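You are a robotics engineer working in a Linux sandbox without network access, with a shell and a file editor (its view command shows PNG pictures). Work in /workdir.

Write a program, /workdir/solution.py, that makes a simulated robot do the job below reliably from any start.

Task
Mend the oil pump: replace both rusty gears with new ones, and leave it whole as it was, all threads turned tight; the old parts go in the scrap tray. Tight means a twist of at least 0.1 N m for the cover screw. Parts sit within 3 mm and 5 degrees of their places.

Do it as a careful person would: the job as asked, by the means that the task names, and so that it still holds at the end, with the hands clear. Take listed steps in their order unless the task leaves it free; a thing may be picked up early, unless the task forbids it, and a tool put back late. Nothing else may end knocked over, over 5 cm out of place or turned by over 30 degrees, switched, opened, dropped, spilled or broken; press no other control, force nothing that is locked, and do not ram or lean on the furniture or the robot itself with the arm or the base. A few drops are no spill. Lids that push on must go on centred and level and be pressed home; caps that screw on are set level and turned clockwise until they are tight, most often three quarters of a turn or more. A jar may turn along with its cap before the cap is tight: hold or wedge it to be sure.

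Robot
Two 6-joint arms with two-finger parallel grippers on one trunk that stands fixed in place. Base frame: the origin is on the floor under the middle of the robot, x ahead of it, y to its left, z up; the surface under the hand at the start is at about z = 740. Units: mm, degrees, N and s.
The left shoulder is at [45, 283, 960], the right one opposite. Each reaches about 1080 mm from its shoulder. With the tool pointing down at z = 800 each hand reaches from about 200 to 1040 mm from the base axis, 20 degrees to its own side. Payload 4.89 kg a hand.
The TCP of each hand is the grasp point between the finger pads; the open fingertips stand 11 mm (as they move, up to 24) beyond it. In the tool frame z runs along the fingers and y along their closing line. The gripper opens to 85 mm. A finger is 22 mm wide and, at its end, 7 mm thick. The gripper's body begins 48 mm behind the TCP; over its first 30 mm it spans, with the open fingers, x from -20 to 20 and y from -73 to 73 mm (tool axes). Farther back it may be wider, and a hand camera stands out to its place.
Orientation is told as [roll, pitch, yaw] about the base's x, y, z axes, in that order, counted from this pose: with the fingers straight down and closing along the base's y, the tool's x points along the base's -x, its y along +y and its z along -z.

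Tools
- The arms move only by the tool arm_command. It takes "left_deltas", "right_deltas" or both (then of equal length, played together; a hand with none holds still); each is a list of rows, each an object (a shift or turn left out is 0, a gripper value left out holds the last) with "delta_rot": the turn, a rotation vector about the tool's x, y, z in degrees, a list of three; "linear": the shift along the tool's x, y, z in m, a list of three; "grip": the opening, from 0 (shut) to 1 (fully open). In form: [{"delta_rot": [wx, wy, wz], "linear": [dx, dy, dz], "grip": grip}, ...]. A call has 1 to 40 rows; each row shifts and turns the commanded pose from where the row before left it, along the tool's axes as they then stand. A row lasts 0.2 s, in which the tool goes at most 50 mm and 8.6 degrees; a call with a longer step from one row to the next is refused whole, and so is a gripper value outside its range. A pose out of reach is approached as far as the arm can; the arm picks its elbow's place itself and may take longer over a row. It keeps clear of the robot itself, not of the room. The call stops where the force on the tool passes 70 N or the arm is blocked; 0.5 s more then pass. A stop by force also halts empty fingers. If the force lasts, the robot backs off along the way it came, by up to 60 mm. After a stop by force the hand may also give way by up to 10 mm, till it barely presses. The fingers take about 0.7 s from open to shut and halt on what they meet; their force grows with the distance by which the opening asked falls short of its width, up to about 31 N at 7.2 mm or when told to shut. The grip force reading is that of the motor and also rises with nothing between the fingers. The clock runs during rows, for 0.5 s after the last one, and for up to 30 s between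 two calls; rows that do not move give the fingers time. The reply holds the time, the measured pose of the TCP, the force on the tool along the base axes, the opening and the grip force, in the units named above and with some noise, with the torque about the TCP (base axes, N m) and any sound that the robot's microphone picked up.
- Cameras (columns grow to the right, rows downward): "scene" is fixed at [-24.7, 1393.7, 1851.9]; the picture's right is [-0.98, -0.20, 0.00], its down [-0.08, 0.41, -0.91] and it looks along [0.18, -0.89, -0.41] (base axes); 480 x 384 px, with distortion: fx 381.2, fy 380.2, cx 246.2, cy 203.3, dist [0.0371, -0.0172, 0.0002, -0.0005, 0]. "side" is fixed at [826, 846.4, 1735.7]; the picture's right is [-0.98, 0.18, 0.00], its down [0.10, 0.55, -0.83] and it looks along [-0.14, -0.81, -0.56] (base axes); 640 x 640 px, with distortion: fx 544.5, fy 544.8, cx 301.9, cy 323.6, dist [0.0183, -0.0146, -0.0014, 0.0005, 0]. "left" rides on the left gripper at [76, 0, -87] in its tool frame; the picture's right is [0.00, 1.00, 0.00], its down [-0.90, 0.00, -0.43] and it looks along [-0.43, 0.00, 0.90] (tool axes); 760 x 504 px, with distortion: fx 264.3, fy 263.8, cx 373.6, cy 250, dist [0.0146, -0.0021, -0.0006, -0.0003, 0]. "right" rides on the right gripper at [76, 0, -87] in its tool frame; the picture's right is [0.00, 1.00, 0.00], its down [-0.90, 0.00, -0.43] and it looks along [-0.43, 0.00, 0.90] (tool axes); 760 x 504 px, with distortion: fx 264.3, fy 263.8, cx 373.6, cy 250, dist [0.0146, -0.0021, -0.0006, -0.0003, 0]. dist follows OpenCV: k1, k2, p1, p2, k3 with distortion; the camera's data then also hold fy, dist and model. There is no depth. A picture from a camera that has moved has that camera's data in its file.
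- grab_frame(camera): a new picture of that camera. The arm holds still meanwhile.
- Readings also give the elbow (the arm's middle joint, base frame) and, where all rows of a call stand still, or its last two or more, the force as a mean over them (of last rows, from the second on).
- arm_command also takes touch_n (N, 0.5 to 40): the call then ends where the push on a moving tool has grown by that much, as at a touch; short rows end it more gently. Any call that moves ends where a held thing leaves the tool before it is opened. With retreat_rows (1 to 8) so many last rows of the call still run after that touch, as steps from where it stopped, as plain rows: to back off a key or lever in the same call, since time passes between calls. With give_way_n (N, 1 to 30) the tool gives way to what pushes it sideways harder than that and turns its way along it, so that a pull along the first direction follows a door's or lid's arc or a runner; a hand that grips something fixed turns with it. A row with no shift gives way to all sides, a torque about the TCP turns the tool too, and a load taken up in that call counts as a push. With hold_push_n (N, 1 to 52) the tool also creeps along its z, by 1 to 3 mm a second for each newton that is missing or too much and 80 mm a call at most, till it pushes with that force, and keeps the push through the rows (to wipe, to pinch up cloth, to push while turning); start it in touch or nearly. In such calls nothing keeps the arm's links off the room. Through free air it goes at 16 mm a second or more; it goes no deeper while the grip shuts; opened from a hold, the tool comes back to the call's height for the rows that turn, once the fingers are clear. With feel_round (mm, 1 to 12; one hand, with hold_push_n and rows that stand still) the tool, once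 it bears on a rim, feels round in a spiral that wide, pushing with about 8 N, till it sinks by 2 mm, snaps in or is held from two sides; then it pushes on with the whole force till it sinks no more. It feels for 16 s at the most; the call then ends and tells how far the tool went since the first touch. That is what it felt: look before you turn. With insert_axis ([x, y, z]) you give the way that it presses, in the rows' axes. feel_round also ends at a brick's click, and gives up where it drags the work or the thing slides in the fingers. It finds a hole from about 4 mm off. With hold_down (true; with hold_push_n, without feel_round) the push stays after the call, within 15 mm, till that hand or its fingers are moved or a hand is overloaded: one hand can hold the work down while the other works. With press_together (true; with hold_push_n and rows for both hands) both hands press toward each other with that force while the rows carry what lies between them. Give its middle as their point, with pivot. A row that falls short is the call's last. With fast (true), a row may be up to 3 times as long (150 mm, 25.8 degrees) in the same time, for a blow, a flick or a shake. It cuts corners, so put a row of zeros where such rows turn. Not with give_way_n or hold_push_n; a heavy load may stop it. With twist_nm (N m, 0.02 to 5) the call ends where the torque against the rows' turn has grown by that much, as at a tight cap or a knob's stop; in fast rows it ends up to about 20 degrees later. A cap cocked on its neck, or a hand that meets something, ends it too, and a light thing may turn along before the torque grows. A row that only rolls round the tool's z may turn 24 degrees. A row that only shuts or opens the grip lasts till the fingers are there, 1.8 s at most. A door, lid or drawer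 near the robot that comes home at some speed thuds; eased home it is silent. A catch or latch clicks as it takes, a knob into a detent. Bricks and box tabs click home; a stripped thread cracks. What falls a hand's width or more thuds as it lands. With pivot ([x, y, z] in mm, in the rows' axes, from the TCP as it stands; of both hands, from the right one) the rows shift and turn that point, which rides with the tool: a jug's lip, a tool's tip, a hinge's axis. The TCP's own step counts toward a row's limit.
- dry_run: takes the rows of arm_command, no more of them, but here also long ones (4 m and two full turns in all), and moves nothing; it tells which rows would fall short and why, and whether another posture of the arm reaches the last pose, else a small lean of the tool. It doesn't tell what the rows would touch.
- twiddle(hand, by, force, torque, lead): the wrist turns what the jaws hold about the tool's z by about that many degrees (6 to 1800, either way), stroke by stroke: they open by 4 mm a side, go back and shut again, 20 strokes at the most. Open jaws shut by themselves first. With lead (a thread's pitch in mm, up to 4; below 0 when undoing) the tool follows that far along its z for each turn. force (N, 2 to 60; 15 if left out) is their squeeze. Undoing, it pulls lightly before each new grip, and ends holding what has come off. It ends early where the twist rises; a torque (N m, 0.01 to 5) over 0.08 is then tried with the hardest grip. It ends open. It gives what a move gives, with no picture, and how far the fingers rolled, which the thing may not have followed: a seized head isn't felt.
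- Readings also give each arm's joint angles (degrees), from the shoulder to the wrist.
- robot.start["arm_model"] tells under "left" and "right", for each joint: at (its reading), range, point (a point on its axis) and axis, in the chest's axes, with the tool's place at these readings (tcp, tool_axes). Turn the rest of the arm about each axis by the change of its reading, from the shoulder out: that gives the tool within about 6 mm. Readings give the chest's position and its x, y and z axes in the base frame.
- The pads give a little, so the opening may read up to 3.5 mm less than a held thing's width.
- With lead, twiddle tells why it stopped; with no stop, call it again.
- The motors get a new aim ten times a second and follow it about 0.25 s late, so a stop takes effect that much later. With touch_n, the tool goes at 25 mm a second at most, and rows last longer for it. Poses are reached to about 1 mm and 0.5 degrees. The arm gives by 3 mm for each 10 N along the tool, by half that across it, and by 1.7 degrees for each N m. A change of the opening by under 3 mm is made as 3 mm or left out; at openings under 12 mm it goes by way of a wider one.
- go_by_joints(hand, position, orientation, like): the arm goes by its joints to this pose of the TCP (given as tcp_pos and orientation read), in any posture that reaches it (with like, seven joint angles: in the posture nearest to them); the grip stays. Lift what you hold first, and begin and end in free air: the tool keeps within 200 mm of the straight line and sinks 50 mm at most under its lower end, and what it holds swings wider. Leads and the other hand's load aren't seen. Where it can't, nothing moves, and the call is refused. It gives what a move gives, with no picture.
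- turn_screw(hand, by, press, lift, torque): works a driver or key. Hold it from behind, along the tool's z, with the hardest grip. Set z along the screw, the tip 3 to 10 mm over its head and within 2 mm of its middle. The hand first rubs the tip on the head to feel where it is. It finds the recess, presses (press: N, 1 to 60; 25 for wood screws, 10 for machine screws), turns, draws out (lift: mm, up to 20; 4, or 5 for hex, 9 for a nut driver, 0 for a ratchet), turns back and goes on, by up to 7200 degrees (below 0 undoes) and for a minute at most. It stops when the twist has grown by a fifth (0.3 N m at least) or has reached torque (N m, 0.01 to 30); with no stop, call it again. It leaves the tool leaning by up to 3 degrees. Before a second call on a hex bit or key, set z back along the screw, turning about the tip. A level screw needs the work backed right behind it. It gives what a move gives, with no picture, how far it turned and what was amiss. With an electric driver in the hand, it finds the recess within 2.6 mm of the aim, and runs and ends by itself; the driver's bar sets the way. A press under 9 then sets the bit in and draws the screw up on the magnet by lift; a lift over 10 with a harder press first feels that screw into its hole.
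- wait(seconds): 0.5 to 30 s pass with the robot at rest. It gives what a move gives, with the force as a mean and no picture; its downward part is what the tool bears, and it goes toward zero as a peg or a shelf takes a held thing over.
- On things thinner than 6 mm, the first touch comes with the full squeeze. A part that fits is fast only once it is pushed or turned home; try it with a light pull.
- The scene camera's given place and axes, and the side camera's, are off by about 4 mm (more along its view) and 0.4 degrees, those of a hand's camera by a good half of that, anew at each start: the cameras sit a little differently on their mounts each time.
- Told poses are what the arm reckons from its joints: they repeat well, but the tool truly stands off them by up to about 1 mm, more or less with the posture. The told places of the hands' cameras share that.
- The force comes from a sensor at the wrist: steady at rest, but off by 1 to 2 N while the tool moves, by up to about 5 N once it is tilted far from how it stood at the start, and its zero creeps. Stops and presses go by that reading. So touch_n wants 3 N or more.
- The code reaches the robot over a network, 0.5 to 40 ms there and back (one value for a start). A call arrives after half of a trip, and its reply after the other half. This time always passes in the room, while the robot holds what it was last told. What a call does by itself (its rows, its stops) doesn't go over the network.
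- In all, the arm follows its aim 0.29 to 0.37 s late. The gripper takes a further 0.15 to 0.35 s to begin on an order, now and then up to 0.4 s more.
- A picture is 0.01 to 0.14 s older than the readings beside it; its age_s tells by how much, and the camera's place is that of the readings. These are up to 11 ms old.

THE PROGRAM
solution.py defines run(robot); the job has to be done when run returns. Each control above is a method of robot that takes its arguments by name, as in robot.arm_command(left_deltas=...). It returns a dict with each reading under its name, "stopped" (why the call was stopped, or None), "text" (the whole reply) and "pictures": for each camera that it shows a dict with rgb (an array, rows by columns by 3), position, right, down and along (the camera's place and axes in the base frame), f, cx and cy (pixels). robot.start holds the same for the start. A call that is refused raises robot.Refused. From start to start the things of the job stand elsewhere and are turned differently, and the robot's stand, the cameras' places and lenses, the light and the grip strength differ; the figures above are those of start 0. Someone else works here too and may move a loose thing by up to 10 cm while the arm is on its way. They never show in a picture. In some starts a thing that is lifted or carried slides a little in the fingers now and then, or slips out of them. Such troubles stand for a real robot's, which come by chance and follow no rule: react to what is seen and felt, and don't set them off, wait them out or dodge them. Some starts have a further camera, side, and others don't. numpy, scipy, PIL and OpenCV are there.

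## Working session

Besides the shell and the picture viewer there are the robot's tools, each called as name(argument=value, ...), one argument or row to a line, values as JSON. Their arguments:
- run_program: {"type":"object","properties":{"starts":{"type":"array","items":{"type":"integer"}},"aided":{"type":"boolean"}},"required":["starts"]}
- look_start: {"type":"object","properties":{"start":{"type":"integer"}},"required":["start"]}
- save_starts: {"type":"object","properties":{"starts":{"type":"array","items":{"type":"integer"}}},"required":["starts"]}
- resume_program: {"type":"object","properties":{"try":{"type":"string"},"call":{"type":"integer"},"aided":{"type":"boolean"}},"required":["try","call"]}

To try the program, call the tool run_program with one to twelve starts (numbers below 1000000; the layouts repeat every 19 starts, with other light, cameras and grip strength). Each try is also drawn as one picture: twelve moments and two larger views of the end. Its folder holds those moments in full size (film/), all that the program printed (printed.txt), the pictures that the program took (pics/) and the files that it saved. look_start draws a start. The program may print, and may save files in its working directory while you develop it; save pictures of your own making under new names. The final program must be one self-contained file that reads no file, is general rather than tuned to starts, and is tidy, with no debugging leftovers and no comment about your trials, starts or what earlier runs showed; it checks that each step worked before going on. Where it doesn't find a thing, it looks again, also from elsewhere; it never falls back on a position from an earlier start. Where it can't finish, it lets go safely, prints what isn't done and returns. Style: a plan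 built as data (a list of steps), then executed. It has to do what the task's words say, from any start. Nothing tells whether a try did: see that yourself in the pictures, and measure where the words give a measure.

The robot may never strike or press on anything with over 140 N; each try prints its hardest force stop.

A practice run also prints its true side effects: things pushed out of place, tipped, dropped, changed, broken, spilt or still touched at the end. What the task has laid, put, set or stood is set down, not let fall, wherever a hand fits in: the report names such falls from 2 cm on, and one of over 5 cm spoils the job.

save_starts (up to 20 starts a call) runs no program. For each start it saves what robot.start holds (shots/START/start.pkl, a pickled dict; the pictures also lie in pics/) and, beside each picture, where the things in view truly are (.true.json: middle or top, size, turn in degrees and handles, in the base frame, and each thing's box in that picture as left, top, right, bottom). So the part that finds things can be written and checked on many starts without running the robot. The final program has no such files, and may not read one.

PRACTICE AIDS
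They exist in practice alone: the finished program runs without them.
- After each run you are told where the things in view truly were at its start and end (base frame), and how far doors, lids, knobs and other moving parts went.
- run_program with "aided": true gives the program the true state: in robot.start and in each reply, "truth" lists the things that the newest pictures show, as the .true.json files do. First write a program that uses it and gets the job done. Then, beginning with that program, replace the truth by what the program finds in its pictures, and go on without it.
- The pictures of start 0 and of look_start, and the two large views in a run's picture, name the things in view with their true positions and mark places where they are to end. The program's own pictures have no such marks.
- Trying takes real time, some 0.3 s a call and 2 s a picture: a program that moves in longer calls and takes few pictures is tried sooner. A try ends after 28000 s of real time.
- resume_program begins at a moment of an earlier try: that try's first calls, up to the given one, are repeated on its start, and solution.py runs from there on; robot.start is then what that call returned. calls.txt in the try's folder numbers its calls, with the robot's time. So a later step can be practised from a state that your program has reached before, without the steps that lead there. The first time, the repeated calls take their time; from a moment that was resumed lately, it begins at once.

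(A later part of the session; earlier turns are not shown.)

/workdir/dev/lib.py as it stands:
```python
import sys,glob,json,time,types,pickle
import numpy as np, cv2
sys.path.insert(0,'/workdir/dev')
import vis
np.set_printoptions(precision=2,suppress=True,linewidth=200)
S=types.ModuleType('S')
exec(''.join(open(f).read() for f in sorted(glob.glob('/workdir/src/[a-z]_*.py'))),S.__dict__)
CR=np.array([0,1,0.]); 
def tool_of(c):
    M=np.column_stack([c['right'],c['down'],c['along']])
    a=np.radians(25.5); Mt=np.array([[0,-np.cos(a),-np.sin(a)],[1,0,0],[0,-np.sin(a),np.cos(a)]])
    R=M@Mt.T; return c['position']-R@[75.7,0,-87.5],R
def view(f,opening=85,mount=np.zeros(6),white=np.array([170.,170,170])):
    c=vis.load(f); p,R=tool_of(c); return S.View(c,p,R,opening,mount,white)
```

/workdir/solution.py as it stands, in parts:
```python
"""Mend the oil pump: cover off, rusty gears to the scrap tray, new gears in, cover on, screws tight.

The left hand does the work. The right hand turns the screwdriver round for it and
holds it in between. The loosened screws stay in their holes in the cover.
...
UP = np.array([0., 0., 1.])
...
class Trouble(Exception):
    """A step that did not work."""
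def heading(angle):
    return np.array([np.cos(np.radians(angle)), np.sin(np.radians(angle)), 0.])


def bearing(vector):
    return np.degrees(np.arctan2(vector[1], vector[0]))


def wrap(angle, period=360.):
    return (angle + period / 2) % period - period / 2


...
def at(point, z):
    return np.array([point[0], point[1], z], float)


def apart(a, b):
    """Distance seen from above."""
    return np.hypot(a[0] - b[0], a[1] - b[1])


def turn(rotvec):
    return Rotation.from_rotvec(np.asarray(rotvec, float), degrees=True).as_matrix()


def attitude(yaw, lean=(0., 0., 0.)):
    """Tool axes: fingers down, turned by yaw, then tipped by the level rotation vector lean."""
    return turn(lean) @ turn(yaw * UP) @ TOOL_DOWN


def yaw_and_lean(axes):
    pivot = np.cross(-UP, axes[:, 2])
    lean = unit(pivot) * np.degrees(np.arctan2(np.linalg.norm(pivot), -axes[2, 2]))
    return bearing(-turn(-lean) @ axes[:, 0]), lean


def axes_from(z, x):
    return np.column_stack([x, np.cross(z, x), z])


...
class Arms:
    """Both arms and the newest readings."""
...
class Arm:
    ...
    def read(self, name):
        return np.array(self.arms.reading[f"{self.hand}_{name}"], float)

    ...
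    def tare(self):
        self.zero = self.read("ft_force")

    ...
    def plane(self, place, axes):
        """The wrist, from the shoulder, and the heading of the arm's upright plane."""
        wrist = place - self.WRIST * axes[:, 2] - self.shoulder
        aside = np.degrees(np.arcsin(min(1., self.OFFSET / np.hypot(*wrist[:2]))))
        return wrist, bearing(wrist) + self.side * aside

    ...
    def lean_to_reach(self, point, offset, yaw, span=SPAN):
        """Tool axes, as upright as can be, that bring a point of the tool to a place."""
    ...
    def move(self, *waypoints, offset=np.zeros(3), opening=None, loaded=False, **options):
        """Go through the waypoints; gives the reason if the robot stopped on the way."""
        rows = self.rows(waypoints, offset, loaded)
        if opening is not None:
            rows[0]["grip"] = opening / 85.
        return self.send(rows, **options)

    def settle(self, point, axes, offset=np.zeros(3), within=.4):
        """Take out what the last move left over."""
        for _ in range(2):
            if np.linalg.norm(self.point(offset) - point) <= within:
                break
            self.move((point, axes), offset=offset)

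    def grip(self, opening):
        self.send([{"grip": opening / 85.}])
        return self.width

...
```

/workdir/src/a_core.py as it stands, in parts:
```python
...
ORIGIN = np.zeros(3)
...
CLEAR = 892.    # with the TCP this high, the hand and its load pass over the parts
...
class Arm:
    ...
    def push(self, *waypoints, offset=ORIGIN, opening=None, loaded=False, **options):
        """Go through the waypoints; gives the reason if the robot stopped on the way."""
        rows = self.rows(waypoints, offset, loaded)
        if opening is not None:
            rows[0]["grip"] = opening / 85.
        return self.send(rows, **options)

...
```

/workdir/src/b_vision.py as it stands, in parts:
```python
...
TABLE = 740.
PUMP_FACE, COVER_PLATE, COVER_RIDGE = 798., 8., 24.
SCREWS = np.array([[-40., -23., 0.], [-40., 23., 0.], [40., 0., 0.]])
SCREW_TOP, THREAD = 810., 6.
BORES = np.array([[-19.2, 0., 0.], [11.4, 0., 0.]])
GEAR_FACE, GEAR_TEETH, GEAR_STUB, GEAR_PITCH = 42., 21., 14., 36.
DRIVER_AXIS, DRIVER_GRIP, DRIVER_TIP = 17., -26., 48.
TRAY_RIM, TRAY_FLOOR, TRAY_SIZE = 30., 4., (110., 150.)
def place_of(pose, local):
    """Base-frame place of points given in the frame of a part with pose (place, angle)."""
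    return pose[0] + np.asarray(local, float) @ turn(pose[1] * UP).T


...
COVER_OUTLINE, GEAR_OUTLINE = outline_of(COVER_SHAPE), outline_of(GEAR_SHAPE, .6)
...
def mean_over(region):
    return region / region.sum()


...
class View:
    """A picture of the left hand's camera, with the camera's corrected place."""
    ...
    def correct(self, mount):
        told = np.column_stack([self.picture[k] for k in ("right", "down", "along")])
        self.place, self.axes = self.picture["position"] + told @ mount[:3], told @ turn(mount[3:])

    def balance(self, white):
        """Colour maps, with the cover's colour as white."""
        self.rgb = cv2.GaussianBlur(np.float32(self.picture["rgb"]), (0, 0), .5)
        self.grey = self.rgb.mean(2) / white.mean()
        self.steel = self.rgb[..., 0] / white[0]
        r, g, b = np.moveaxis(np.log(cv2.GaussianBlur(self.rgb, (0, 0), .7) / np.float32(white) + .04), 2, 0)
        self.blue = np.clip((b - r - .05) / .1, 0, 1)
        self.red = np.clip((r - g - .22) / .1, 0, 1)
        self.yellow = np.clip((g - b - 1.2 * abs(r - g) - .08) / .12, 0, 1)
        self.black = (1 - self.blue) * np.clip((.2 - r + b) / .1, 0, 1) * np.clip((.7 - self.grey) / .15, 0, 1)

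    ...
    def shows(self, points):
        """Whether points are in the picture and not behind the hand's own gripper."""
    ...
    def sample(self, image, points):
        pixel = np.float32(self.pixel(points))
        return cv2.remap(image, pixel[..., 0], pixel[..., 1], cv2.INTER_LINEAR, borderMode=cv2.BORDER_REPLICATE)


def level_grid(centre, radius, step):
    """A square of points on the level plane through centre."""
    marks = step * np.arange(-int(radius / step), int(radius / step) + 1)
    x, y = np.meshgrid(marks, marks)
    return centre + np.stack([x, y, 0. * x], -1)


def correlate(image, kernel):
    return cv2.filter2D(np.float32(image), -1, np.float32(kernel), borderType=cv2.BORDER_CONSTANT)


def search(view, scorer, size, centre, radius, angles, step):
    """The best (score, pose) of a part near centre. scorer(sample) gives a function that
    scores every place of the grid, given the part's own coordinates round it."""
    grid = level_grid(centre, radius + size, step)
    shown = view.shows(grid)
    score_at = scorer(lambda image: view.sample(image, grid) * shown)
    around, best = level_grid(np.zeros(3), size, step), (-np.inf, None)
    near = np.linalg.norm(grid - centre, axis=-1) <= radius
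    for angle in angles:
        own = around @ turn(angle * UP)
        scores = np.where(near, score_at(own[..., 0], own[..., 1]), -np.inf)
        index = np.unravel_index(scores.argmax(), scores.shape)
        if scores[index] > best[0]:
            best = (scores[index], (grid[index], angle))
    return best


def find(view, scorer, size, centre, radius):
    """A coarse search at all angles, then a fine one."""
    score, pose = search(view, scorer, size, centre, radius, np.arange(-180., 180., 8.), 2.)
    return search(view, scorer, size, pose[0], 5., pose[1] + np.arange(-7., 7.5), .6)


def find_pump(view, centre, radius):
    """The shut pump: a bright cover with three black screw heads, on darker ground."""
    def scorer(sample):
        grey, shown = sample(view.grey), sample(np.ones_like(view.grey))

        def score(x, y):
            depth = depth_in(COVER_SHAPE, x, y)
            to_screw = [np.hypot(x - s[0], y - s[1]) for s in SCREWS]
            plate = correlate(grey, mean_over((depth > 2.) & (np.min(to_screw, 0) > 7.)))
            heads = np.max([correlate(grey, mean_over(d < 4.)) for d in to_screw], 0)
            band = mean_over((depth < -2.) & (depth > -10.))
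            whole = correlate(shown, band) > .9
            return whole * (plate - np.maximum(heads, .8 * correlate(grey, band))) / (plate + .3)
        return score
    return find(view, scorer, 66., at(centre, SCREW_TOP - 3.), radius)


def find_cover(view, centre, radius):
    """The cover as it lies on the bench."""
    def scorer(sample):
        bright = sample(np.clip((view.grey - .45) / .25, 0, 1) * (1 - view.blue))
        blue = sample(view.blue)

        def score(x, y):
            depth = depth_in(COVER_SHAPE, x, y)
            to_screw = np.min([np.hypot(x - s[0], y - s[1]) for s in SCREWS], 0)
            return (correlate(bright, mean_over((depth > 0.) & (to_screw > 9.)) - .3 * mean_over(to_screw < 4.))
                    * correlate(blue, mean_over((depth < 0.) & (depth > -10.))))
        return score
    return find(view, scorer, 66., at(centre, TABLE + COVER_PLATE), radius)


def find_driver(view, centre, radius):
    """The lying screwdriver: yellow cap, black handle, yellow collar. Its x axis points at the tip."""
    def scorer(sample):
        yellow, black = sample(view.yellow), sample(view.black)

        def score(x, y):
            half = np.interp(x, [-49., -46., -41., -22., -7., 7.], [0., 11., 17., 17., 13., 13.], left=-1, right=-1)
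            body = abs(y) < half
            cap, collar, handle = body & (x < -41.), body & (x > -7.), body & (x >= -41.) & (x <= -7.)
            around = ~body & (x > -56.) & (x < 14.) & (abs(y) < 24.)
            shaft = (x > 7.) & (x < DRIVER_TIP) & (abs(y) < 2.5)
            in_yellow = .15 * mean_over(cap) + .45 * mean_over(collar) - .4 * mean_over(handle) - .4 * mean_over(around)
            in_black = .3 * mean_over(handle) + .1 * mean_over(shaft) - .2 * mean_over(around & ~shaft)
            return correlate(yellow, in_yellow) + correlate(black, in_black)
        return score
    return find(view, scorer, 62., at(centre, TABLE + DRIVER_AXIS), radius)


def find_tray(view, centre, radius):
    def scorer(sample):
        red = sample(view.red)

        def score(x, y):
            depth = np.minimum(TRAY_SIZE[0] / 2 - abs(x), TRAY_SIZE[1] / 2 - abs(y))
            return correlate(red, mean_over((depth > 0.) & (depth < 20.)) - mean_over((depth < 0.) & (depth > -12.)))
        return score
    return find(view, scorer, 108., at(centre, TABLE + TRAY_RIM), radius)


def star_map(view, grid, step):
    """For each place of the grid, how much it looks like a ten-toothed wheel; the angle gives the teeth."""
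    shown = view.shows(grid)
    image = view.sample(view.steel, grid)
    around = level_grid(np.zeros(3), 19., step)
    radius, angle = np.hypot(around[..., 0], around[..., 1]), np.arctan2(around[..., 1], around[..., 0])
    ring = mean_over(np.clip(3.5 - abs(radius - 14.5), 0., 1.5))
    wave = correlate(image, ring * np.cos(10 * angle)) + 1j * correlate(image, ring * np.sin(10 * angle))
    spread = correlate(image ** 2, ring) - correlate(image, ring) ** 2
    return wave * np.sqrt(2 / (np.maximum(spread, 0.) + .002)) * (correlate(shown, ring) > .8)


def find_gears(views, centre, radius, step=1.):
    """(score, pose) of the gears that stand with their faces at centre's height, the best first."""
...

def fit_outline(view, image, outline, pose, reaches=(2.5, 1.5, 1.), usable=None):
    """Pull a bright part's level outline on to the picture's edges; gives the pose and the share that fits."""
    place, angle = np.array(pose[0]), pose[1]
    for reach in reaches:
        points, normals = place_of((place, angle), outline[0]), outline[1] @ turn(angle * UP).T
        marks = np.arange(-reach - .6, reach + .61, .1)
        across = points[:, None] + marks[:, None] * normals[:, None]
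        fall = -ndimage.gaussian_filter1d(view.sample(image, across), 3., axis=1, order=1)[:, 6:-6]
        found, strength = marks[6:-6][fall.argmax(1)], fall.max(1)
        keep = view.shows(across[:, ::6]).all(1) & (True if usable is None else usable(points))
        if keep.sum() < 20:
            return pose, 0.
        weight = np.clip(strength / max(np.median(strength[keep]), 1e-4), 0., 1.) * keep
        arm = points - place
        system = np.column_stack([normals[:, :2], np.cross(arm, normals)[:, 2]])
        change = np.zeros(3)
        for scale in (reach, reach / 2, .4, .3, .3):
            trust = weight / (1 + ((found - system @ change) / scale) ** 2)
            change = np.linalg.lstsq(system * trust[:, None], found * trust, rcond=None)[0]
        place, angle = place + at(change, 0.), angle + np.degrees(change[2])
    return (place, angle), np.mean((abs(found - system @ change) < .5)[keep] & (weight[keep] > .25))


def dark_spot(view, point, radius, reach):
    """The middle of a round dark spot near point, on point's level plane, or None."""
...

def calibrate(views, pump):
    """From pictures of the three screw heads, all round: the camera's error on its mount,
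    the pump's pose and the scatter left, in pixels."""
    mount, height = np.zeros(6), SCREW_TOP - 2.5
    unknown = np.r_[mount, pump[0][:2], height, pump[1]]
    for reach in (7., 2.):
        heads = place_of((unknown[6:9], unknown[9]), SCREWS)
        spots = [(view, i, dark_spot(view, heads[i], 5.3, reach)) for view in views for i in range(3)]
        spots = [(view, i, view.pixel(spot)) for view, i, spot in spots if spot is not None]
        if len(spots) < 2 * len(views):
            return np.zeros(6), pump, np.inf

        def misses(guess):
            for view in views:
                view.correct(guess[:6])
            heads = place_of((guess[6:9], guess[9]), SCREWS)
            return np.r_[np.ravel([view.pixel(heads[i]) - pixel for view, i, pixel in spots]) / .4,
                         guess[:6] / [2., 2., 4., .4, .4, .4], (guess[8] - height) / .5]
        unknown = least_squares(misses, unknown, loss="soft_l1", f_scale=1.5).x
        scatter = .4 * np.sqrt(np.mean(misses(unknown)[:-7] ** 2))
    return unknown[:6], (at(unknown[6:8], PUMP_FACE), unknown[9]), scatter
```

```bash
cd /workdir && python3 - <<'E'
s=open('src/b_vision.py').read()
s=s.replace("return find(view, scorer, 66., at(centre, SCREW_TOP - 3.), radius)","return find(view, scorer, 66., centre, radius)")
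s=s.replace("return find(view, scorer, 66., at(centre, TABLE + COVER_PLATE), radius)","return find(view, scorer, 66., centre, radius)")
s=s.replace("return find(view, scorer, 62., at(centre, TABLE + DRIVER_AXIS), radius)","return find(view, scorer, 62., centre, radius)")
s=s.replace("return find(view, scorer, 108., at(centre, TABLE + TRAY_RIM), radius)","return find(view, scorer, 108., centre, radius)")
s=s.replace('''def star_map(''','''def find_tip(view, point, radius):
    """The screwdriver's dark tip near point, seen against the bright cover."""
    def scorer(sample):
        grey = sample(view.grey)

        def score(x, y):
            depth = np.minimum(3. - abs(y), (.3 - .8 * x - abs(y)) / 1.3)
            inside, outside = (correlate(grey, mean_over(part & (x > -5.))) for part in (depth > 0., abs(depth + 1.2) < 1.))
            return (outside - inside) / (outside + .1)
        return score
    score, pose = search(view, scorer, 6., point, radius, [bearing(view.tool[1][:, 0])], .15)
    return score, pose[0]


def star_map(''')
s=s.replace('''def fit_outline(''','''def find_new_gear(view, centre, radius, pump):
    for score, pose in find_gears([view], centre, radius):
        rust = view.sample(view.red, level_grid(pose[0], 8., 2.)).mean()
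        if apart(pose[0], pump[0]) > 55. and rust < .3:
            return score, pose
    return 0., None


def free_ground(view, grid, step, size, angle):
    """For each place of the grid, whether a box of this size lies wholly on the bare blue bench."""
    own = level_grid(ORIGIN, np.hypot(*size) / 2, step) @ turn(angle * UP)
    box = (abs(own[..., 0]) <= size[0] / 2) & (abs(own[..., 1]) <= size[1] / 2)
    return correlate((view.sample(view.blue, grid) > .3) & view.shows(grid), mean_over(box)) > .995


def fit_outline(''')
s=s.replace("np.zeros(3)","ORIGIN").replace("change = ORIGIN","change = np.zeros(3)")
open('src/b_vision.py','w').write(s)
E
cat > src/c_job.py <<'E'
# -------------------------------------------------------- the state of the job

CREEP, SLOW = .03, .25      # paces, as shares of the arm's full speed
CAMERA = np.array([76., 0., -87.])
LOOKOUTS = [(740., 20.), (680., 200.), (820., 100.)]
BENCH_SPOTS = [(-110., -45., 0.), (130., -45., 0.), (-330., -45., 0.), (0., -110., 0.), (-220., -110., 0.)]


class Hold:
    """How a part lies in the left hand: its origin and axes in the tool's frame."""

    def __init__(self, arm, pose):
        self.offset, self.axes = arm.axes.T @ (pose[0] - arm.place), arm.axes.T @ turn(pose[1] * UP)

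    def shift(self, pose):
        """The part was seen at this pose in its own former frame."""
        self.offset, self.axes = self.offset + self.axes @ pose[0], self.axes @ turn(pose[1] * UP)

    def tool(self, place, axes):
        """The TCP pose that puts the part's frame at place, with these axes."""
        tool_axes = axes @ self.axes.T
        return place - tool_axes @ self.offset, tool_axes

    def level(self, place, angle):
        return self.tool(place, turn(angle * UP))


class Job:
    def __init__(self, robot):
        self.robot, self.arms = robot, Arms(robot)
        self.left, self.right = self.arms.left, self.arms.right
        self.mount, self.white = np.zeros(6), np.full(3, 170.)
        self.pump = self.driver = self.tray = self.cover = None
        self.driver_in, self.hold, self.tip = "bench", None, None
        self.screws = []

    def look(self, hold=None):
        """A picture from the left hand; given a hold, in the held part's own frame."""
        picture = dict(self.robot.grab_frame(camera="left")["pictures"]["left"])
        place, axes = self.left.place, self.left.axes
        if hold is not None:
            into, origin = (axes @ hold.axes).T, place + axes @ hold.offset
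            picture.update({name: into @ picture[name] for name in ("right", "down", "along")},
                           position=into @ (picture["position"] - origin))
            place, axes = into @ (place - origin), into @ axes
        return View(picture, place, axes, self.left.width, self.mount, self.white)

    def travel(self, place, axes, height=CLEAR, opening=None):
        """Take the left hand up, across and down to a pose, and let it come to rest."""
        here = self.left.place
        waypoints = [(at(here, height), self.left.axes)] if here[2] < height - 3. else []
        waypoints += [(at(place, height), axes)] if place[2] < height - 3. else []
        self.left.move(*waypoints, (place, axes), None, opening=opening)

    def look_at(self, spot, height=260., yaw=None):
        offset = CAMERA + height * np.array([-.14, 0., 1.])
        axes = self.left.lean_to_reach(at(spot, TABLE), offset, self.pump[1] + 90. if yaw is None else yaw)
        self.travel(at(spot, TABLE) - axes @ offset, axes)
        return self.look()

    def lower(self, place, axes, force=4.):
        """Creep toward a pose until something is touched; gives whether it was."""
        self.left.tare()
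        return bool(self.left.push((place, axes, CREEP), touch_n=force))

    def seek(self, name, finder, least, height, hover, last_seen=None):
        """The pose of a part, from close above it. The hand stays there."""
        def sightings():
            if last_seen is not None:
                yield last_seen
            for yaw in (self.pump[1] + 90., self.pump[1] + 135.):
                for spot in place_of(self.pump, BENCH_SPOTS):
                    score, pose = finder(self.look_at(spot, yaw=yaw), at(spot, height), 220.)
                    if score > .8 * least:
                        yield pose

        for pose in sightings():
            for _ in range(4):
                hover(pose)
                score, seen = finder(self.look(), at(pose[0], height), 110.)
                if score < least:
                    break
                if apart(seen[0], pose[0]) < 8. and abs(wrap(seen[1] - pose[1])) < 40.:
                    return seen
                pose = seen
        raise Trouble(f"{name} was not found")

    def shut(self, arm, name, least, most):
        if not least < arm.grip(0.) < most:
            raise Trouble(f"the {arm.hand} hand did not get hold of {name}")


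# ------------------------------------------------------------------ the pump

def find_the_pump(job):
    """Find the pump, then circle over it to measure both it and the camera's place on the hand."""
    for spot in LOOKOUTS:
        view = job.look_at(spot, 380., -45.)
        score, job.pump = find_pump(view, at(spot, SCREW_TOP - 3.), 250.)
        if score > .35:
            break
    else:
        raise Trouble("the pump was not found")
    job.white = np.median(view.sample(view.rgb, place_of(job.pump, level_grid(ORIGIN, 14., 2.))), (0, 1))
    view.balance(job.white)
    views, centre, offset = [view], at(job.pump[0], SCREW_TOP), np.array([0., 0., 60.])
    for yaw in job.pump[1] + np.array([270., 180., 90., 0.]):
        axes = job.left.lean_to_reach(centre, offset, yaw)
        job.travel(centre - axes @ offset, axes, height=0.)
        views.append(job.look())
    job.mount, job.pump, scatter = calibrate(views, job.pump)
    if scatter > .6:
        raise Trouble("the pump's screws were not seen well")
    job.screws = list(place_of((at(job.pump[0], SCREW_TOP), job.pump[1]), SCREWS))
    job.right.move(right_hand_waiting(job), opening=40.)


# ----------------------------------------------------------- the screwdriver

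def station(job):
    """Place and axes of the screwdriver, tip down, where the hands pass it to each other."""
    frame = turn(job.pump[1] * UP) @ turn([-14., -14., 0.])
    return place_of(job.pump, [136., -116., 158.]), frame @ axes_from(np.array([0., -1., 0.]), -UP)


def right_hand_at_shaft(job, back=0.):
    place, axes = station(job)
    return place + axes @ [23., -13. - back, 0.], axes_from(axes[:, 1], axes[:, 0])


def right_hand_waiting(job):
    place, axes = right_hand_at_shaft(job)
    return at(place_of(job.pump, [300., 50., 0.]), place[2]), axes


def left_hand_at_handle(job, way):
    place, axes = station(job)
    if way == "along":
        return place + axes @ [DRIVER_GRIP + 2., 0., 0.], axes_from(axes[:, 0], axes[:, 2])
    return place + axes @ [DRIVER_GRIP, 0., 9.], axes_from(-axes[:, 2], axes[:, 0])


def pick_up_driver(job):
    def grasp(pose):
        return job.left.grasp(at(place_of(pose, [DRIVER_GRIP, 0., 0.]), TABLE + 2.), pose[1] + 180.)

    def hover(pose):
        place, axes = grasp(pose)
        job.travel(place + 85. * UP, axes, opening=55.)

    job.driver = job.seek("the screwdriver", find_driver, .6, TABLE + DRIVER_AXIS, hover, job.driver)
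    place, axes = grasp(job.driver)
    job.left.move((place + 45. * UP, axes), (place, axes, SLOW))
    job.shut(job.left, "the screwdriver", 30., 39.)
    job.driver_in, job.hold = "across", Hold(job.left, job.driver)
    job.look()
    job.left.move((place + 40. * UP, axes, SLOW), (at(place, CLEAR), axes), None)
    job.look()


def give_driver_to_right_hand(job):
    place, axes = station(job)
    if job.driver_in == "along":
        tool_axes = left_hand_at_handle(job, "along")[1]
        pose = place + DRIVER_TIP * axes[:, 0] - tool_axes @ job.tip, tool_axes
    else:
        pose = job.hold.tool(place, axes)
    job.travel(*pose, height=pose[0][2])
    job.look()
    job.right.move(right_hand_at_shaft(job, 70.), (*right_hand_at_shaft(job), SLOW), opening=40.)
    job.shut(job.right, "the screwdriver", 3., 9.)
    job.left.grip(55.)
    job.driver_in = "right"


def take_driver_from_right_hand(job, way):
    place, axes = left_hand_at_handle(job, way)
    if np.linalg.norm(job.left.place - place) > 30.:
        job.travel(place - 70. * axes[:, 2], axes, height=place[2], opening=55.)
        job.right.move(right_hand_at_shaft(job, 70.), right_hand_at_shaft(job))
    job.left.move((place, axes))
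    job.left.settle(place, axes, within=.6)
    job.shut(job.left, "the screwdriver", 30., 39.)
    job.right.grip(40.)
    job.right.move(right_hand_at_shaft(job, 70.), right_hand_waiting(job))
    job.driver_in, job.tip = way, np.array([0., 0., DRIVER_TIP - DRIVER_GRIP - 2.])
    job.hold = Hold(job.left, (station(job)[0], 0.))
    job.hold.axes = job.left.axes.T @ station(job)[1]


def hold_driver(job, way):
    """Have the screwdriver in the left hand, held "across" or "along" its handle."""
    if job.driver_in == "bench":
        pick_up_driver(job)
    if job.driver_in not in (way, "right"):
        give_driver_to_right_hand(job)
    if job.driver_in == "right":
        take_driver_from_right_hand(job, way)


def free_left_hand(job):
    if job.driver_in in ("across", "along"):
        give_driver_to_right_hand(job)
        job.left.move((job.left.place - 70. * job.left.axes[:, 2], job.left.axes))
        job.right.move(right_hand_at_shaft(job, 70.), right_hand_waiting(job))


def put_driver_back(job):
    hold_driver(job, "across")
    place, axes = job.hold.level(*job.driver)
    job.travel(place + 60. * UP, axes, height=job.left.place[2])
    job.look()
    job.left.move((place + 7. * UP, axes, SLOW))
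    job.lower(place - 5. * UP, axes)
    job.left.grip(55.)
    job.driver_in = "bench"
    job.left.move((place + 85. * UP, axes, 2 * SLOW), None)
    job.look()


# ---------------------------------------------------------------- the screws

class Stroker:
    """Turns a screw stroke by stroke. From where the bit sits in each stroke, it
    learns the screw's axis and the tip's place in the hand."""
    SWEEP, SEAT, PRESS = 273., SCREW_TOP - 2.6, 2.2

    def __init__(self, job, index, height):
        self.job, self.arm, self.height = job, job.left, height
        self.screw, self.tip, self.doubt = job.screws[index], job.tip, np.eye(4)
        axes = self.arm.lean_to_reach(at(self.screw, SCREW_TOP + 15.), self.tip, 0.)
        self.lean = yaw_and_lean(axes)[1]
        self.middle = self.arm.plane(self.screw - axes @ self.tip, axes)[1]

    def pose(self, height, yaw, pace=1.):
        return at(self.screw, height), attitude(self.middle + yaw, self.lean), pace

    def feel(self):
        axes = self.arm.axes
        seen = (self.arm.place + axes[:, 2] * self.tip[2] + .1 * self.arm.force)[:2]
        model = np.hstack([np.eye(2), -axes[:2, :2]])
        self.doubt += .01 * np.eye(4)
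        gain = self.doubt @ model.T @ np.linalg.inv(model @ self.doubt @ model.T + .16 * np.eye(2))
        change = gain @ (seen - model @ np.r_[self.screw[:2], self.tip[:2]])
        self.doubt -= gain @ model @ self.doubt
        self.screw[:2] += change[:2]
        self.tip[:2] += change[2:]
        self.height = self.arm.point(self.tip)[2]

    def follow(self, *waypoints, **options):
        stopped = self.arm.push(*waypoints, offset=self.tip, loaded=True, **options)
        self.feel()
        return stopped

    def come(self, way):
        point, axes, _ = self.pose(SCREW_TOP + THREAD + 6., -way * self.SWEEP / 2)
        self.job.travel(point - axes @ self.tip, axes, height=CLEAR + 20.)
        self.arm.tare()

    def stroke(self, way, pace=1.):
        """One stroke, anticlockwise for way 1; gives whether the screw resisted."""
        first, now = -way * self.SWEEP / 2, wrap(yaw_and_lean(self.arm.axes)[0] - self.middle)
        above, pressed = self.height + 6., self.height - self.PRESS
        if self.follow(self.pose(above, now), None, self.pose(above, first), self.pose(self.height + 1., first),
                       self.pose(pressed, first, .1), self.pose(pressed, first + way * 47., pace), twist_nm=.15):
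            return True
        pressed = self.height - self.PRESS
        return bool(self.follow(self.pose(pressed, first + way * 54.),
                                self.pose(pressed + way * .6, -first, pace), twist_nm=.15))

    def leave(self):
        self.arm.move((at(self.screw, self.height + 8.), self.arm.axes, SLOW), offset=self.tip)


def measure_tip(job):
    """Touch the cover's ridge with the tip for its length, and look at it there."""
    hold_driver(job, "along")
    ridge = at(job.pump[0], PUMP_FACE + COVER_RIDGE)
    axes = job.left.lean_to_reach(ridge + 15. * UP, job.tip, job.pump[1] + 90.)
    job.travel(ridge + 8. * UP - axes @ job.tip, axes, height=CLEAR + 20.)
    if not job.lower(ridge - 10. * UP - axes @ job.tip, axes, 3.):
        raise Trouble("the screwdriver's tip did not touch the cover")
    job.tip[2] += (job.left.point(job.tip)[2] - ridge[2]) / -job.left.axes[2, 2]
    job.left.move((ridge + 3. * UP, axes), None, offset=job.tip)
    score, point = find_tip(job.look(), job.left.point(job.tip), 7.)
    if score < .2:
        raise Trouble("the screwdriver's tip was not seen")
    job.tip = job.left.axes.T @ (point - job.left.place)


def undo_screw(job, index):
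    measure_tip(job)
    stroker = Stroker(job, index, SCREW_TOP - 1.)
    stroker.come(1)
    heights = []
    for _ in range(16):
        if stroker.stroke(1):
            raise Trouble("the screw is stuck")
        heights.append(stroker.height)
        if len(heights) >= 9 and heights[-1] > Stroker.SEAT + THREAD - 1.5 and heights[-1] - heights[-2] < .35:
            return stroker.leave()
    stroker.leave()
    raise Trouble("the screw did not come out")


def start_screw(job, index):
    if index == 0:
        measure_tip(job)
    stroker = Stroker(job, index, SCREW_TOP + THREAD - 1.)
    stroker.come(-1)
    for _ in range(6):
        if stroker.stroke(-1):
            raise Trouble("the screw is stuck")
        if stroker.height < Stroker.SEAT + THREAD - 1.5:
            job.screws[index][2] = stroker.height
            return stroker.leave()
    stroker.leave()
    raise Trouble("the screw did not take its thread")


def tighten_screw(job, index):
    measure_tip(job)
    stroker = Stroker(job, index, job.screws[index][2] + 1.5)
    stroker.come(-1)
    for _ in range(14):
        if stroker.stroke(-1, 1. if stroker.height > Stroker.SEAT + 1.8 else .5):
            break
    else:
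        raise Trouble("the screw did not get tight")
    for _ in range(12):
        if job.left.twist > .35:
            return stroker.leave()
        now = wrap(yaw_and_lean(job.left.axes)[0] - stroker.middle)
        stroker.follow(stroker.pose(stroker.height - Stroker.PRESS, now - 7.))
    raise Trouble("the screw did not get tight")


# ----------------------------------------------------------------- the cover

def cover_grasp(job, pose):
    return job.left.grasp(place_of(pose, [-2., 0., 1.5]), pose[1])


def lift_cover(job, pose):
    place, axes = cover_grasp(job, pose)
    job.travel(place + 25. * UP, axes, opening=50.)
    job.left.move((place, axes, SLOW))
    job.shut(job.left, "the cover", 21., 28.)
    job.hold = Hold(job.left, pose)
    job.look()
    job.left.tare()
    if job.left.push((place + 12. * UP, axes, 1.5 * CREEP), touch_n=8.):
        raise Trouble("the cover is stuck")
    job.left.move((place + 30. * UP, axes, SLOW), None)
    job.look()


def free_spot(job, size):
    """A bare place on the bench for a thing of this size, near the pump and within easy reach."""
    step = 4.
    grid = level_grid(at(job.pump[0], TABLE), 340., step)
    own = (grid - job.pump[0]) @ turn(job.pump[1] * UP)
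    allowed = (own[..., 1] < 30.) & (own[..., 0] < 120.) & (np.linalg.norm(grid - job.left.shoulder, axis=-1) < 880.)
    free = np.zeros_like(allowed)
    for spot in place_of(job.pump, BENCH_SPOTS):
        free |= allowed & free_ground(job.look_at(spot), grid, step, size, job.pump[1])
        room = np.minimum(step * ndimage.distance_transform_edt(free), 20.)
        if room.max() >= 12.:
            break
    if not free.any():
        raise Trouble("there is no room on the bench")
    merit = np.where(free, room - .03 * np.linalg.norm(own, axis=-1), -np.inf)
    return grid[np.unravel_index(merit.argmax(), merit.shape)]


def take_cover_off(job):
    free_left_hand(job)
    job.cover = free_spot(job, (112., 80.)) + COVER_PLATE * UP, job.pump[1]
    lift_cover(job, (job.pump[0] + COVER_PLATE * UP, job.pump[1]))
    place, axes = job.hold.level(*job.cover)
    job.travel(place + 40. * UP, axes)
    job.look()
    job.left.move((place + 6. * UP, axes, SLOW))
    job.lower(place - 6. * UP, axes)
    job.left.grip(50.)
    job.left.move((place + 70. * UP, axes), None)
    job.look()


def put_cover_on(job):
    def hover(pose):
        place, axes = cover_grasp(job, pose)
        job.travel(place + 75. * UP, axes, opening=50.)

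    job.cover = job.seek("the cover", find_cover, .4, TABLE + COVER_PLATE, hover, job.cover)
    lift_cover(job, job.cover)
    seen, share = fit_outline(view := job.look(job.hold), view.grey, COVER_OUTLINE, (ORIGIN, 0.))
    job.hold.shift(seen)
    place, axes = job.hold.level(job.pump[0] + COVER_PLATE * UP, job.pump[1])
    job.travel(place + 25. * UP, axes)
    job.left.settle(place + 25. * UP, axes)
    job.look()
    job.lower(place - 4. * UP, axes, 6.)
    if job.left.place[2] > place[2] + 2.:
        raise Trouble("the cover did not go on")
    job.left.grip(50.)
    job.left.move((place + 45. * UP, axes), None)
    job.look()


# ----------------------------------------------------------------- the gears

def scrap_gear(job, index):
    def hover(pose):
        job.look_at(pose[0], 300.)

    def find_tray_this_way(view, centre, radius):
        score, (place, angle) = find_tray(view, centre, radius)
        return score, (place, job.pump[1] + wrap(angle - job.pump[1], 180.))

    job.tray = job.seek("the scrap tray", find_tray_this_way, .5, TABLE + TRAY_RIM, hover, job.tray)
    face = place_of(job.pump, BORES[index])
    place, axes = job.left.grasp(face + 1.5 * UP, job.pump[1] + 180.)
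    job.travel(place + 35. * UP, axes, opening=26.)
    job.look()
    job.left.move((place, axes, SLOW))
    job.shut(job.left, "the rusty gear", 9., 14.)
    job.hold = Hold(job.left, (face - GEAR_FACE * UP, job.pump[1]))
    job.left.move((place + 25. * UP, axes, .1), (at(place, CLEAR), axes), None)
    job.look()
    foot = at(place_of(job.tray, [22., 36. if index else -36., 0.]), TABLE + TRAY_FLOOR + 3.)
    place, axes = job.hold.tool(foot, turn(job.tray[1] * UP) @ turn([0., -30., 0.]))
    job.travel(place + 60. * UP, axes)
    job.look()
    job.left.move((place + 7. * UP, axes, SLOW))
    job.lower(place - 8. * UP, axes)
    job.left.grip(40.)
    job.left.move((place + 90. * UP, axes), None)
    job.look()


def pick_up_new_gear(job):
    def grasp(pose):
        return job.left.grasp(pose[0] + 1.5 * UP, bearing(pose[0] - job.left.shoulder) + 212., 30.)

    def hover(pose):
        place, axes = grasp(pose)
        job.travel(place + 50. * UP, axes, opening=40.)

    gear = job.seek("a new gear", lambda *where: find_new_gear(*where, job.pump), .5, TABLE + GEAR_FACE, hover)
    place, axes = grasp(gear)
    job.left.move((place + 20. * UP, axes, 2 * SLOW), (place, axes, .1), None)
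    job.look()
    job.shut(job.left, "the new gear", 9., 14.)
    job.hold = Hold(job.left, gear)
    job.look()
    job.left.move((place + 50. * UP, axes, SLOW), None)
    seen, share = fit_outline(view := job.look(job.hold), view.steel, GEAR_OUTLINE, (ORIGIN, 0.))
    job.hold.shift(seen)


def fit_gear(job, index):
    pick_up_new_gear(job)
    yaw = bearing(-job.hold.axes.T[:, 0])
    angle = job.pump[1] + index * GEAR_PITCH / 2
    angle += GEAR_PITCH * np.round((job.pump[1] - 10. - yaw - angle) / GEAR_PITCH)
    face = place_of(job.pump, BORES[index])
    place, axes = job.hold.level(face, angle)
    job.travel(place + 60. * UP, axes)
    job.look()
    job.left.move((place + 26. * UP, axes, SLOW), None)
    view = job.look()
    holes = place_of(job.pump, SCREWS[:2])
    seen = [dark_spot(view, hole, 3., 4.) for hole in holes]
    errors = [spot - hole for spot, hole in zip(seen, holes) if spot is not None]
    if errors:
        face = face + np.mean(errors, 0)
    for x, y, twist in [(0, 0, 0), (1.2, 0, 0), (-1.2, 0, 0), (0, 1.2, 0), (0, -1.2, 0), (0, 0, 7), (0, 0, -7)]:
        place, axes = job.hold.level(place_of((face, job.pump[1]), [x, y, 0.]), angle + twist)
        job.left.move((place + 24. * UP, axes), loaded=True)
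        job.left.settle(place + 24. * UP, axes)
        if not job.lower(place + 14. * UP, axes, 3.):
            break
    else:
        raise Trouble("the gear did not go in")
    job.lower(place - 3. * UP, axes, 8.)
    job.left.grip(26.)
    job.left.move((place + 50. * UP, axes), None)
    job.look()


def draw_back(job):
    job.left.move((job.left.place + 150. * UP, job.left.axes))


# ------------------------------------------------------------------ the plan

PLAN = [
    ("find the pump", find_the_pump),
    ("take up the screwdriver", hold_driver, "along"),
    *[(f"undo screw {i + 1}", undo_screw, i) for i in range(3)],
    ("take the cover off", take_cover_off),
    *[(f"scrap rusty gear {i + 1}", scrap_gear, i) for i in range(2)],
    *[(f"fit new gear {i + 1}", fit_gear, i) for i in range(2)],
    ("put the cover on", put_cover_on),
    *[(f"start screw {i + 1}", start_screw, i) for i in range(3)],
    *[(f"tighten screw {i + 1}", tighten_screw, i) for i in range(3)],
    ("put the screwdriver back", put_driver_back),
    ("draw the hands back", draw_back),
]


def do_step(job, what, action, *arguments):
    try:
        action(job, *arguments)
        return True
    except (Trouble, job.robot.Refused) as trouble:
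        print(f"{what}: {trouble}")
    return False


def run(robot):
    job = Job(robot)
    for number, step in enumerate(PLAN):
        if not do_step(job, *step):
            print("Not done:", ", ".join(what for what, *_ in PLAN[number:]))
            return
    print("The pump is mended.")
E
cat > dev/hook.py <<'E'

# ---- development harness
import json as _json, pickle as _pickle, time as _time, base64 as _b64, traceback as _tb, sys as _sys
np.set_printoptions(precision=2, suppress=True, linewidth=200)
class _Spy:
    def __init__(s, robot):
        s._r, s.start, s.Refused, s.n, s.log, s.step = robot, robot.start, robot.Refused, _FIRST, open('log.jsonl', 'w'), ''
    def __getattr__(s, name):
        f = getattr(s._r, name)
        def call(**kw):
            s.n += 1
            r = f(**kw)
            fr = _sys._getframe(1); chain = []
            while fr and fr.f_code.co_name not in ('do_step', '_do', 'run'):
                chain.append('%s:%d' % (fr.f_code.co_name, fr.f_lineno)); fr = fr.f_back
            d = {k: v for k, v in r.items() if k not in ('pictures', 'text', 'truth') and not k.startswith('chest')}
            d['truth'] = [(t['name'], t['centre'], t['yaw'], t['tilt']) for t in r.get('truth', []) if 'centre' in t and 'yaw' in t and any(w in t['name'] for w in ('gear', 'cover', 'driver', 'tray', 'block'))]
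            d.update(n=s.n, call=name, step=s.step, where=chain[::-1], text=[l for l in r.get('text', '').split('\n') if not l.startswith(('left', 'right', 'chest', 't:'))])
            s.log.write(_json.dumps(d, default=lambda o: np.asarray(o).tolist()) + '\n'); s.log.flush()
            return r
        return call
def _state(job):
    d = {k: v for k, v in job.__dict__.items() if k not in ('robot', 'arms', 'left', 'right')}
    d = {k: (('Hold', v.__dict__) if isinstance(v, Hold) else v) for k, v in d.items()}
    return _b64.b64encode(_pickle.dumps(d)).decode()
_do = do_step
def do_step(job, what, *rest):
    job.robot.step = what; n0 = job.robot.n
    open('states.txt', 'a').write('%d\t%s\t%s\n' % (n0, what, _state(job)))
    ok = _do(job, what, *rest)
    print('%s %s: call %d t %.0f' % ('ok' if ok else 'FAILED', what, job.robot.n, job.arms.reading['t']))
    return ok
def note(*a):
    open('notes.txt', 'a').write('%d ' % _spy.n + ' '.join(('%.2f' % x if isinstance(x, float) else str(x)) for x in a) + '\n')
def _wrap(name):
    f = globals()[name]
    def g(*a, **k):
        r = f(*a, **k); note(name, *(r if isinstance(r, tuple) else (r,))); return r
    globals()[name] = g
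for _n in _WATCH: _wrap(_n)
_feel = Stroker.feel
def _f(s):
    _feel(s); note('feel z', s.height, 'screw', s.screw[:2], 'tip', s.tip, 'F', s.arm.force, 'twist', s.arm.twist, 'w', s.arm.width, (s.job.arms.reading['stopped'] or '')[:30])
Stroker.feel = _f
_run, _init = run, Job.__init__
def _i(s, robot):
    _init(s, robot)
    if _STATE:
        for k, v in _pickle.loads(_b64.b64decode(_STATE)).items():
            if isinstance(v, tuple) and isinstance(v[0], str) and v[0] == 'Hold':
                h = Hold.__new__(Hold); h.__dict__.update(v[1]); v = h
            setattr(s, k, v)
Job.__init__ = _i
def run(robot):
    global _spy
    _spy = _Spy(robot); t0 = _time.time()
    names = [p[0] for p in PLAN]
    PLAN[:] = PLAN[names.index(_FROM) if _FROM else 0: names.index(_TO) + 1 if _TO else None]
    try: _run(_spy)
    except Exception: _tb.print_exc(file=_sys.stdout)
    print('real %.0f s' % (_time.time() - t0))
E
cat > dev/build.py <<'E'
"""build.py [final] | [from RUN STEP] [to STEP]"""
import sys,glob
src='\n'.join(open(f).read().rstrip('\n')+'\n\n' for f in sorted(glob.glob('/workdir/src/[a-z]_*.py'))).rstrip('\n')+'\n'
a=sys.argv[1:]
if a!=['final']:
    first,state,frm,to=0,'','',''
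    if 'from' in a:
        i=a.index('from'); run,frm=a[i+1],a[i+2]
        for l in open(f'/workdir/runs/{run}/states.txt'):
            n,w,s=l.rstrip('\n').split('\t')
            if w==frm: first,state=int(n),s; break
        print('resume',run,'call',first)
    if 'to' in a: to=a[a.index('to')+1]
    watch=[w for w in ['find_pump','calibrate','find_driver','find_tray','find_cover','find_tip','find_new_gear','fit_outline','free_spot'] if 'def '+w+'(' in src]
    src+=f'\n_FIRST,_STATE,_FROM,_TO,_WATCH={first!r},{state!r},{frm!r},{to!r},{watch!r}\n'+open('/workdir/dev/hook.py').read()
open('/workdir/solution.py','w').write(src)
compile(src,'solution.py','exec')
E
python3 dev/build.py; cat runs/017_start19/calls.txt | head -8
python3 - <<'E'
import sys; sys.path.insert(0,'/workdir/dev')
from lib import *
class J: pump=(np.array([796,33,798.]),-135.)
print(S.station(J)); print(S.right_hand_at_shaft(J)); print(S.left_hand_at_handle(J,'along')); print(S.left_hand_at_handle(J,'across'))
ex,ey=S.heading(-135),S.heading(-45); Tt=S.turn([0,20,0]); a,b,d=Tt@ey,Tt@-ex,Tt@-S.UP
P=np.array([796,33,980])+130*ex-110*ey
print(a,b,d); print(P+26*d,P+49*d-13*b,P+2*d,P-9*a)
E
```

```text
1 2.3 s arm_command
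2 2.3 s grab_frame
3 4.0 s arm_command
4 4.0 s grab_frame
5 6.0 s arm_command
6 6.1 s grab_frame
7 7.9 s arm_command
8 7.9 s grab_frame
(array([617.81,  18.86, 956.  ]), array([[-0.34, -0.67, -0.67],
       [-0.  , -0.71,  0.71],
       [-0.94,  0.24,  0.24]]))
(array([618.67,  28.05, 931.25]), array([[-0.34,  0.67, -0.67],
       [-0.  , -0.71, -0.71],
       [-0.94, -0.24,  0.24]]))
(array([625.94,  18.86, 978.58]), array([[-0.67,  0.67, -0.34],
       [ 0.71,  0.71, -0.  ],
       [ 0.24, -0.24, -0.94]]))
(array([620.63,  25.22, 982.62]), array([[-0.34,  0.67,  0.67],
       [-0.  ,  0.71, -0.71],
       [-0.94, -0.24, -0.24]]))
[ 0.66 -0.71 -0.24] [ 0.66  0.71 -0.24] [-0.34  0.   -0.94]
[617.4   18.86 955.57] [600.9    9.67 937.1 ] [625.61  18.86 978.12] [620.31  25.22 982.18]
```

```bash
cd /workdir && python3 - <<'E'
s=open('src/c_job.py').read()
s=s.replace("return place + axes @ [23., -13. - back, 0.], axes_from(axes[:, 1], axes[:, 0])","return place + axes @ [23., 13. + back, 0.], axes_from(-axes[:, 1], axes[:, 0])")
open('src/c_job.py','w').write(s)
E
python3 dev/build.py to "undo screw 1"
```

```text
(no output)
```

run_program(
  starts=[38,55,52],
  aided=true,
)

```text
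start 38: the program ran to its end; ended at 19 s after 11 calls; force stops 0; side effects: none; picture: runs/018_start38/film.png
truly, at the start (base frame, mm): new gear middle [673.0, 69.0, 768.0], turned 162.0 degrees; new gear middle [1073.0, 182.0, 768.0], turned 25.0 degrees; pump cover middle [796.0, 33.0, 810.0], turned -135.0 degrees; cover screw middle [808.0, 77.0, 800.0], turned -135.0 degrees; cover screw middle [841.0, 45.0, 800.0], turned -135.0 degrees; cover screw middle [768.0, 4.0, 800.0], turned -135.0 degrees; scrap tray top [618.0, -89.0, 744.0], turned -163.0 degrees; screw block middle [739.0, 163.0, 747.0], turned -142.0 degrees; scrap tray middle [618.0, -89.0, 755.0], turned -163.0 degrees; stubby screwdriver middle [869.0, 265.0, 756.0], turned -140.0 degrees
truly, at the end (base frame, mm): new gear middle [673.0, 69.0, 768.0], turned 162.0 degrees; new gear middle [1073.0, 182.0, 768.0], turned 25.0 degrees; pump cover middle [796.0, 33.0, 810.0], turned -135.0 degrees; cover screw middle [808.0, 77.0, 800.0], turned -135.0 degrees; cover screw middle [841.0, 45.0, 800.0], turned -135.0 degrees; cover screw middle [768.0, 4.0, 800.0], turned -135.0 degrees; scrap tray top [618.0, -89.0, 744.0], turned -163.0 degrees; screw block middle [739.0, 163.0, 747.0], turned -142.0 degrees; leaflet middle [943.0, -101.0, 873.0], turned -137.0 degrees; gear block middle [950.0, 130.0, 755.0], turned -144.0 degrees; scrap tray middle [618.0, -89.0, 755.0], turned -163.0 degrees; stubby screwdriver middle [869.0, 265.0, 756.0], turned -140.0 degrees; precombustion cup middle [1011.0, 404.0, 749.0], turned -75.0 degrees
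find the pump: the right hand was stopped: stopped in row 10 (right hand): the arm was blocked (forearm on something outside); the commanded pose is now the measured one
FAILED find the pump: call 11 t 19
Not done: find the pump, take up the screwdriver, undo screw 1
real 27 s

start 55: the program ran to its end; ended at 18 s after 11 calls; force stops 0; side effects: none; picture: runs/018_start55/film.png
truly, at the start (base frame, mm): new gear middle [756.0, 63.0, 768.0], turned 125.0 degrees; new gear middle [829.0, 136.0, 768.0], turned -124.0 degrees; pump cover middle [867.0, 33.0, 810.0], turned -135.0 degrees; cover screw middle [879.0, 77.0, 800.0], turned -135.0 degrees; cover screw middle [911.0, 45.0, 800.0], turned -135.0 degrees; cover screw middle [839.0, 4.0, 800.0], turned -135.0 degrees; scrap tray top [684.0, -20.0, 744.0], turned -142.0 degrees; scrap tray middle [684.0, -20.0, 755.0], turned -142.0 degrees
truly, at the end (base frame, mm): new gear middle [756.0, 63.0, 768.0], turned 125.0 degrees; new gear middle [829.0, 136.0, 768.0], turned -124.0 degrees; pump cover middle [867.0, 33.0, 810.0], turned -135.0 degrees; cover screw middle [879.0, 77.0, 800.0], turned -135.0 degrees; cover screw middle [911.0, 45.0, 800.0], turned -135.0 degrees; cover screw middle [839.0, 4.0, 800.0], turned -135.0 degrees; scrap tray top [684.0, -20.0, 744.0], turned -142.0 degrees; leaflet middle [1055.0, -76.0, 873.0], turned -133.0 degrees; screw block middle [945.0, 196.0, 747.0], turned -133.0 degrees; scrap tray middle [684.0, -20.0, 755.0], turned -142.0 degrees; gear block middle [1041.0, 136.0, 755.0], turned -141.0 degrees; stubby screwdriver middle [915.0, 278.0, 756.0], turned -130.0 degrees; precombustion cup middle [1081.0, 404.0, 749.0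], turned -75.0 degrees
find the pump: the right hand was stopped: stopped in row 10 (right hand): the arm was blocked (forearm on something outside); the commanded pose is now the measured one
FAILED find the pump: call 11 t 18
Not done: find the pump, take up the screwdriver, undo screw 1
real 28 s

start 52: the program ran to its end; ended at 18 s after 11 calls; force stops 0; side effects: none; picture: runs/018_start52/film.png
truly, at the start (base frame, mm): new gear middle [886.0, 16.0, 768.0], turned 109.0 degrees; new gear middle [1024.0, 296.0, 768.0], turned 132.0 degrees; pump cover middle [796.0, 33.0, 810.0], turned -135.0 degrees; cover screw middle [808.0, 77.0, 800.0], turned -135.0 degrees; cover screw middle [841.0, 45.0, 800.0], turned -135.0 degrees; scrap tray top [651.0, -36.0, 744.0], turned -148.0 degrees; stubby screwdriver middle [753.0, 152.0, 756.0], turned -162.0 degrees; scrap tray middle [651.0, -36.0, 755.0], turned -148.0 degrees
truly, at the end (base frame, mm): new gear middle [886.0, 16.0, 768.0], turned 109.0 degrees; new gear middle [1024.0, 296.0, 768.0], turned 132.0 degrees; pump cover middle [796.0, 33.0, 810.0], turned -135.0 degrees; cover screw middle [808.0, 77.0, 800.0], turned -135.0 degrees; cover screw middle [841.0, 45.0, 800.0], turned -135.0 degrees; cover screw middle [768.0, 4.0, 800.0], turned -135.0 degrees; scrap tray top [651.0, -36.0, 744.0], turned -148.0 degrees; stubby screwdriver middle [753.0, 152.0, 756.0], turned -162.0 degrees; scrap tray middle [651.0, -36.0, 755.0], turned -148.0 degrees; gear block middle [961.0, 111.0, 755.0], turned -146.0 degrees; leaflet middle [948.0, -123.0, 873.0], turned -136.0 degrees; screw block middle [899.0, 215.0, 747.0], turned -146.0 degrees; precombustion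 cup middle [1011.0, 404.0, 749.0], turned -75.0 degrees
find the pump: the right hand was stopped: stopped in row 10 (right hand): the arm was blocked (forearm on something outside); the commanded pose is now the measured one
FAILED find the pump: call 11 t 18
Not done: find the pump, take up the screwdriver, undo screw 1
real 27 s
```

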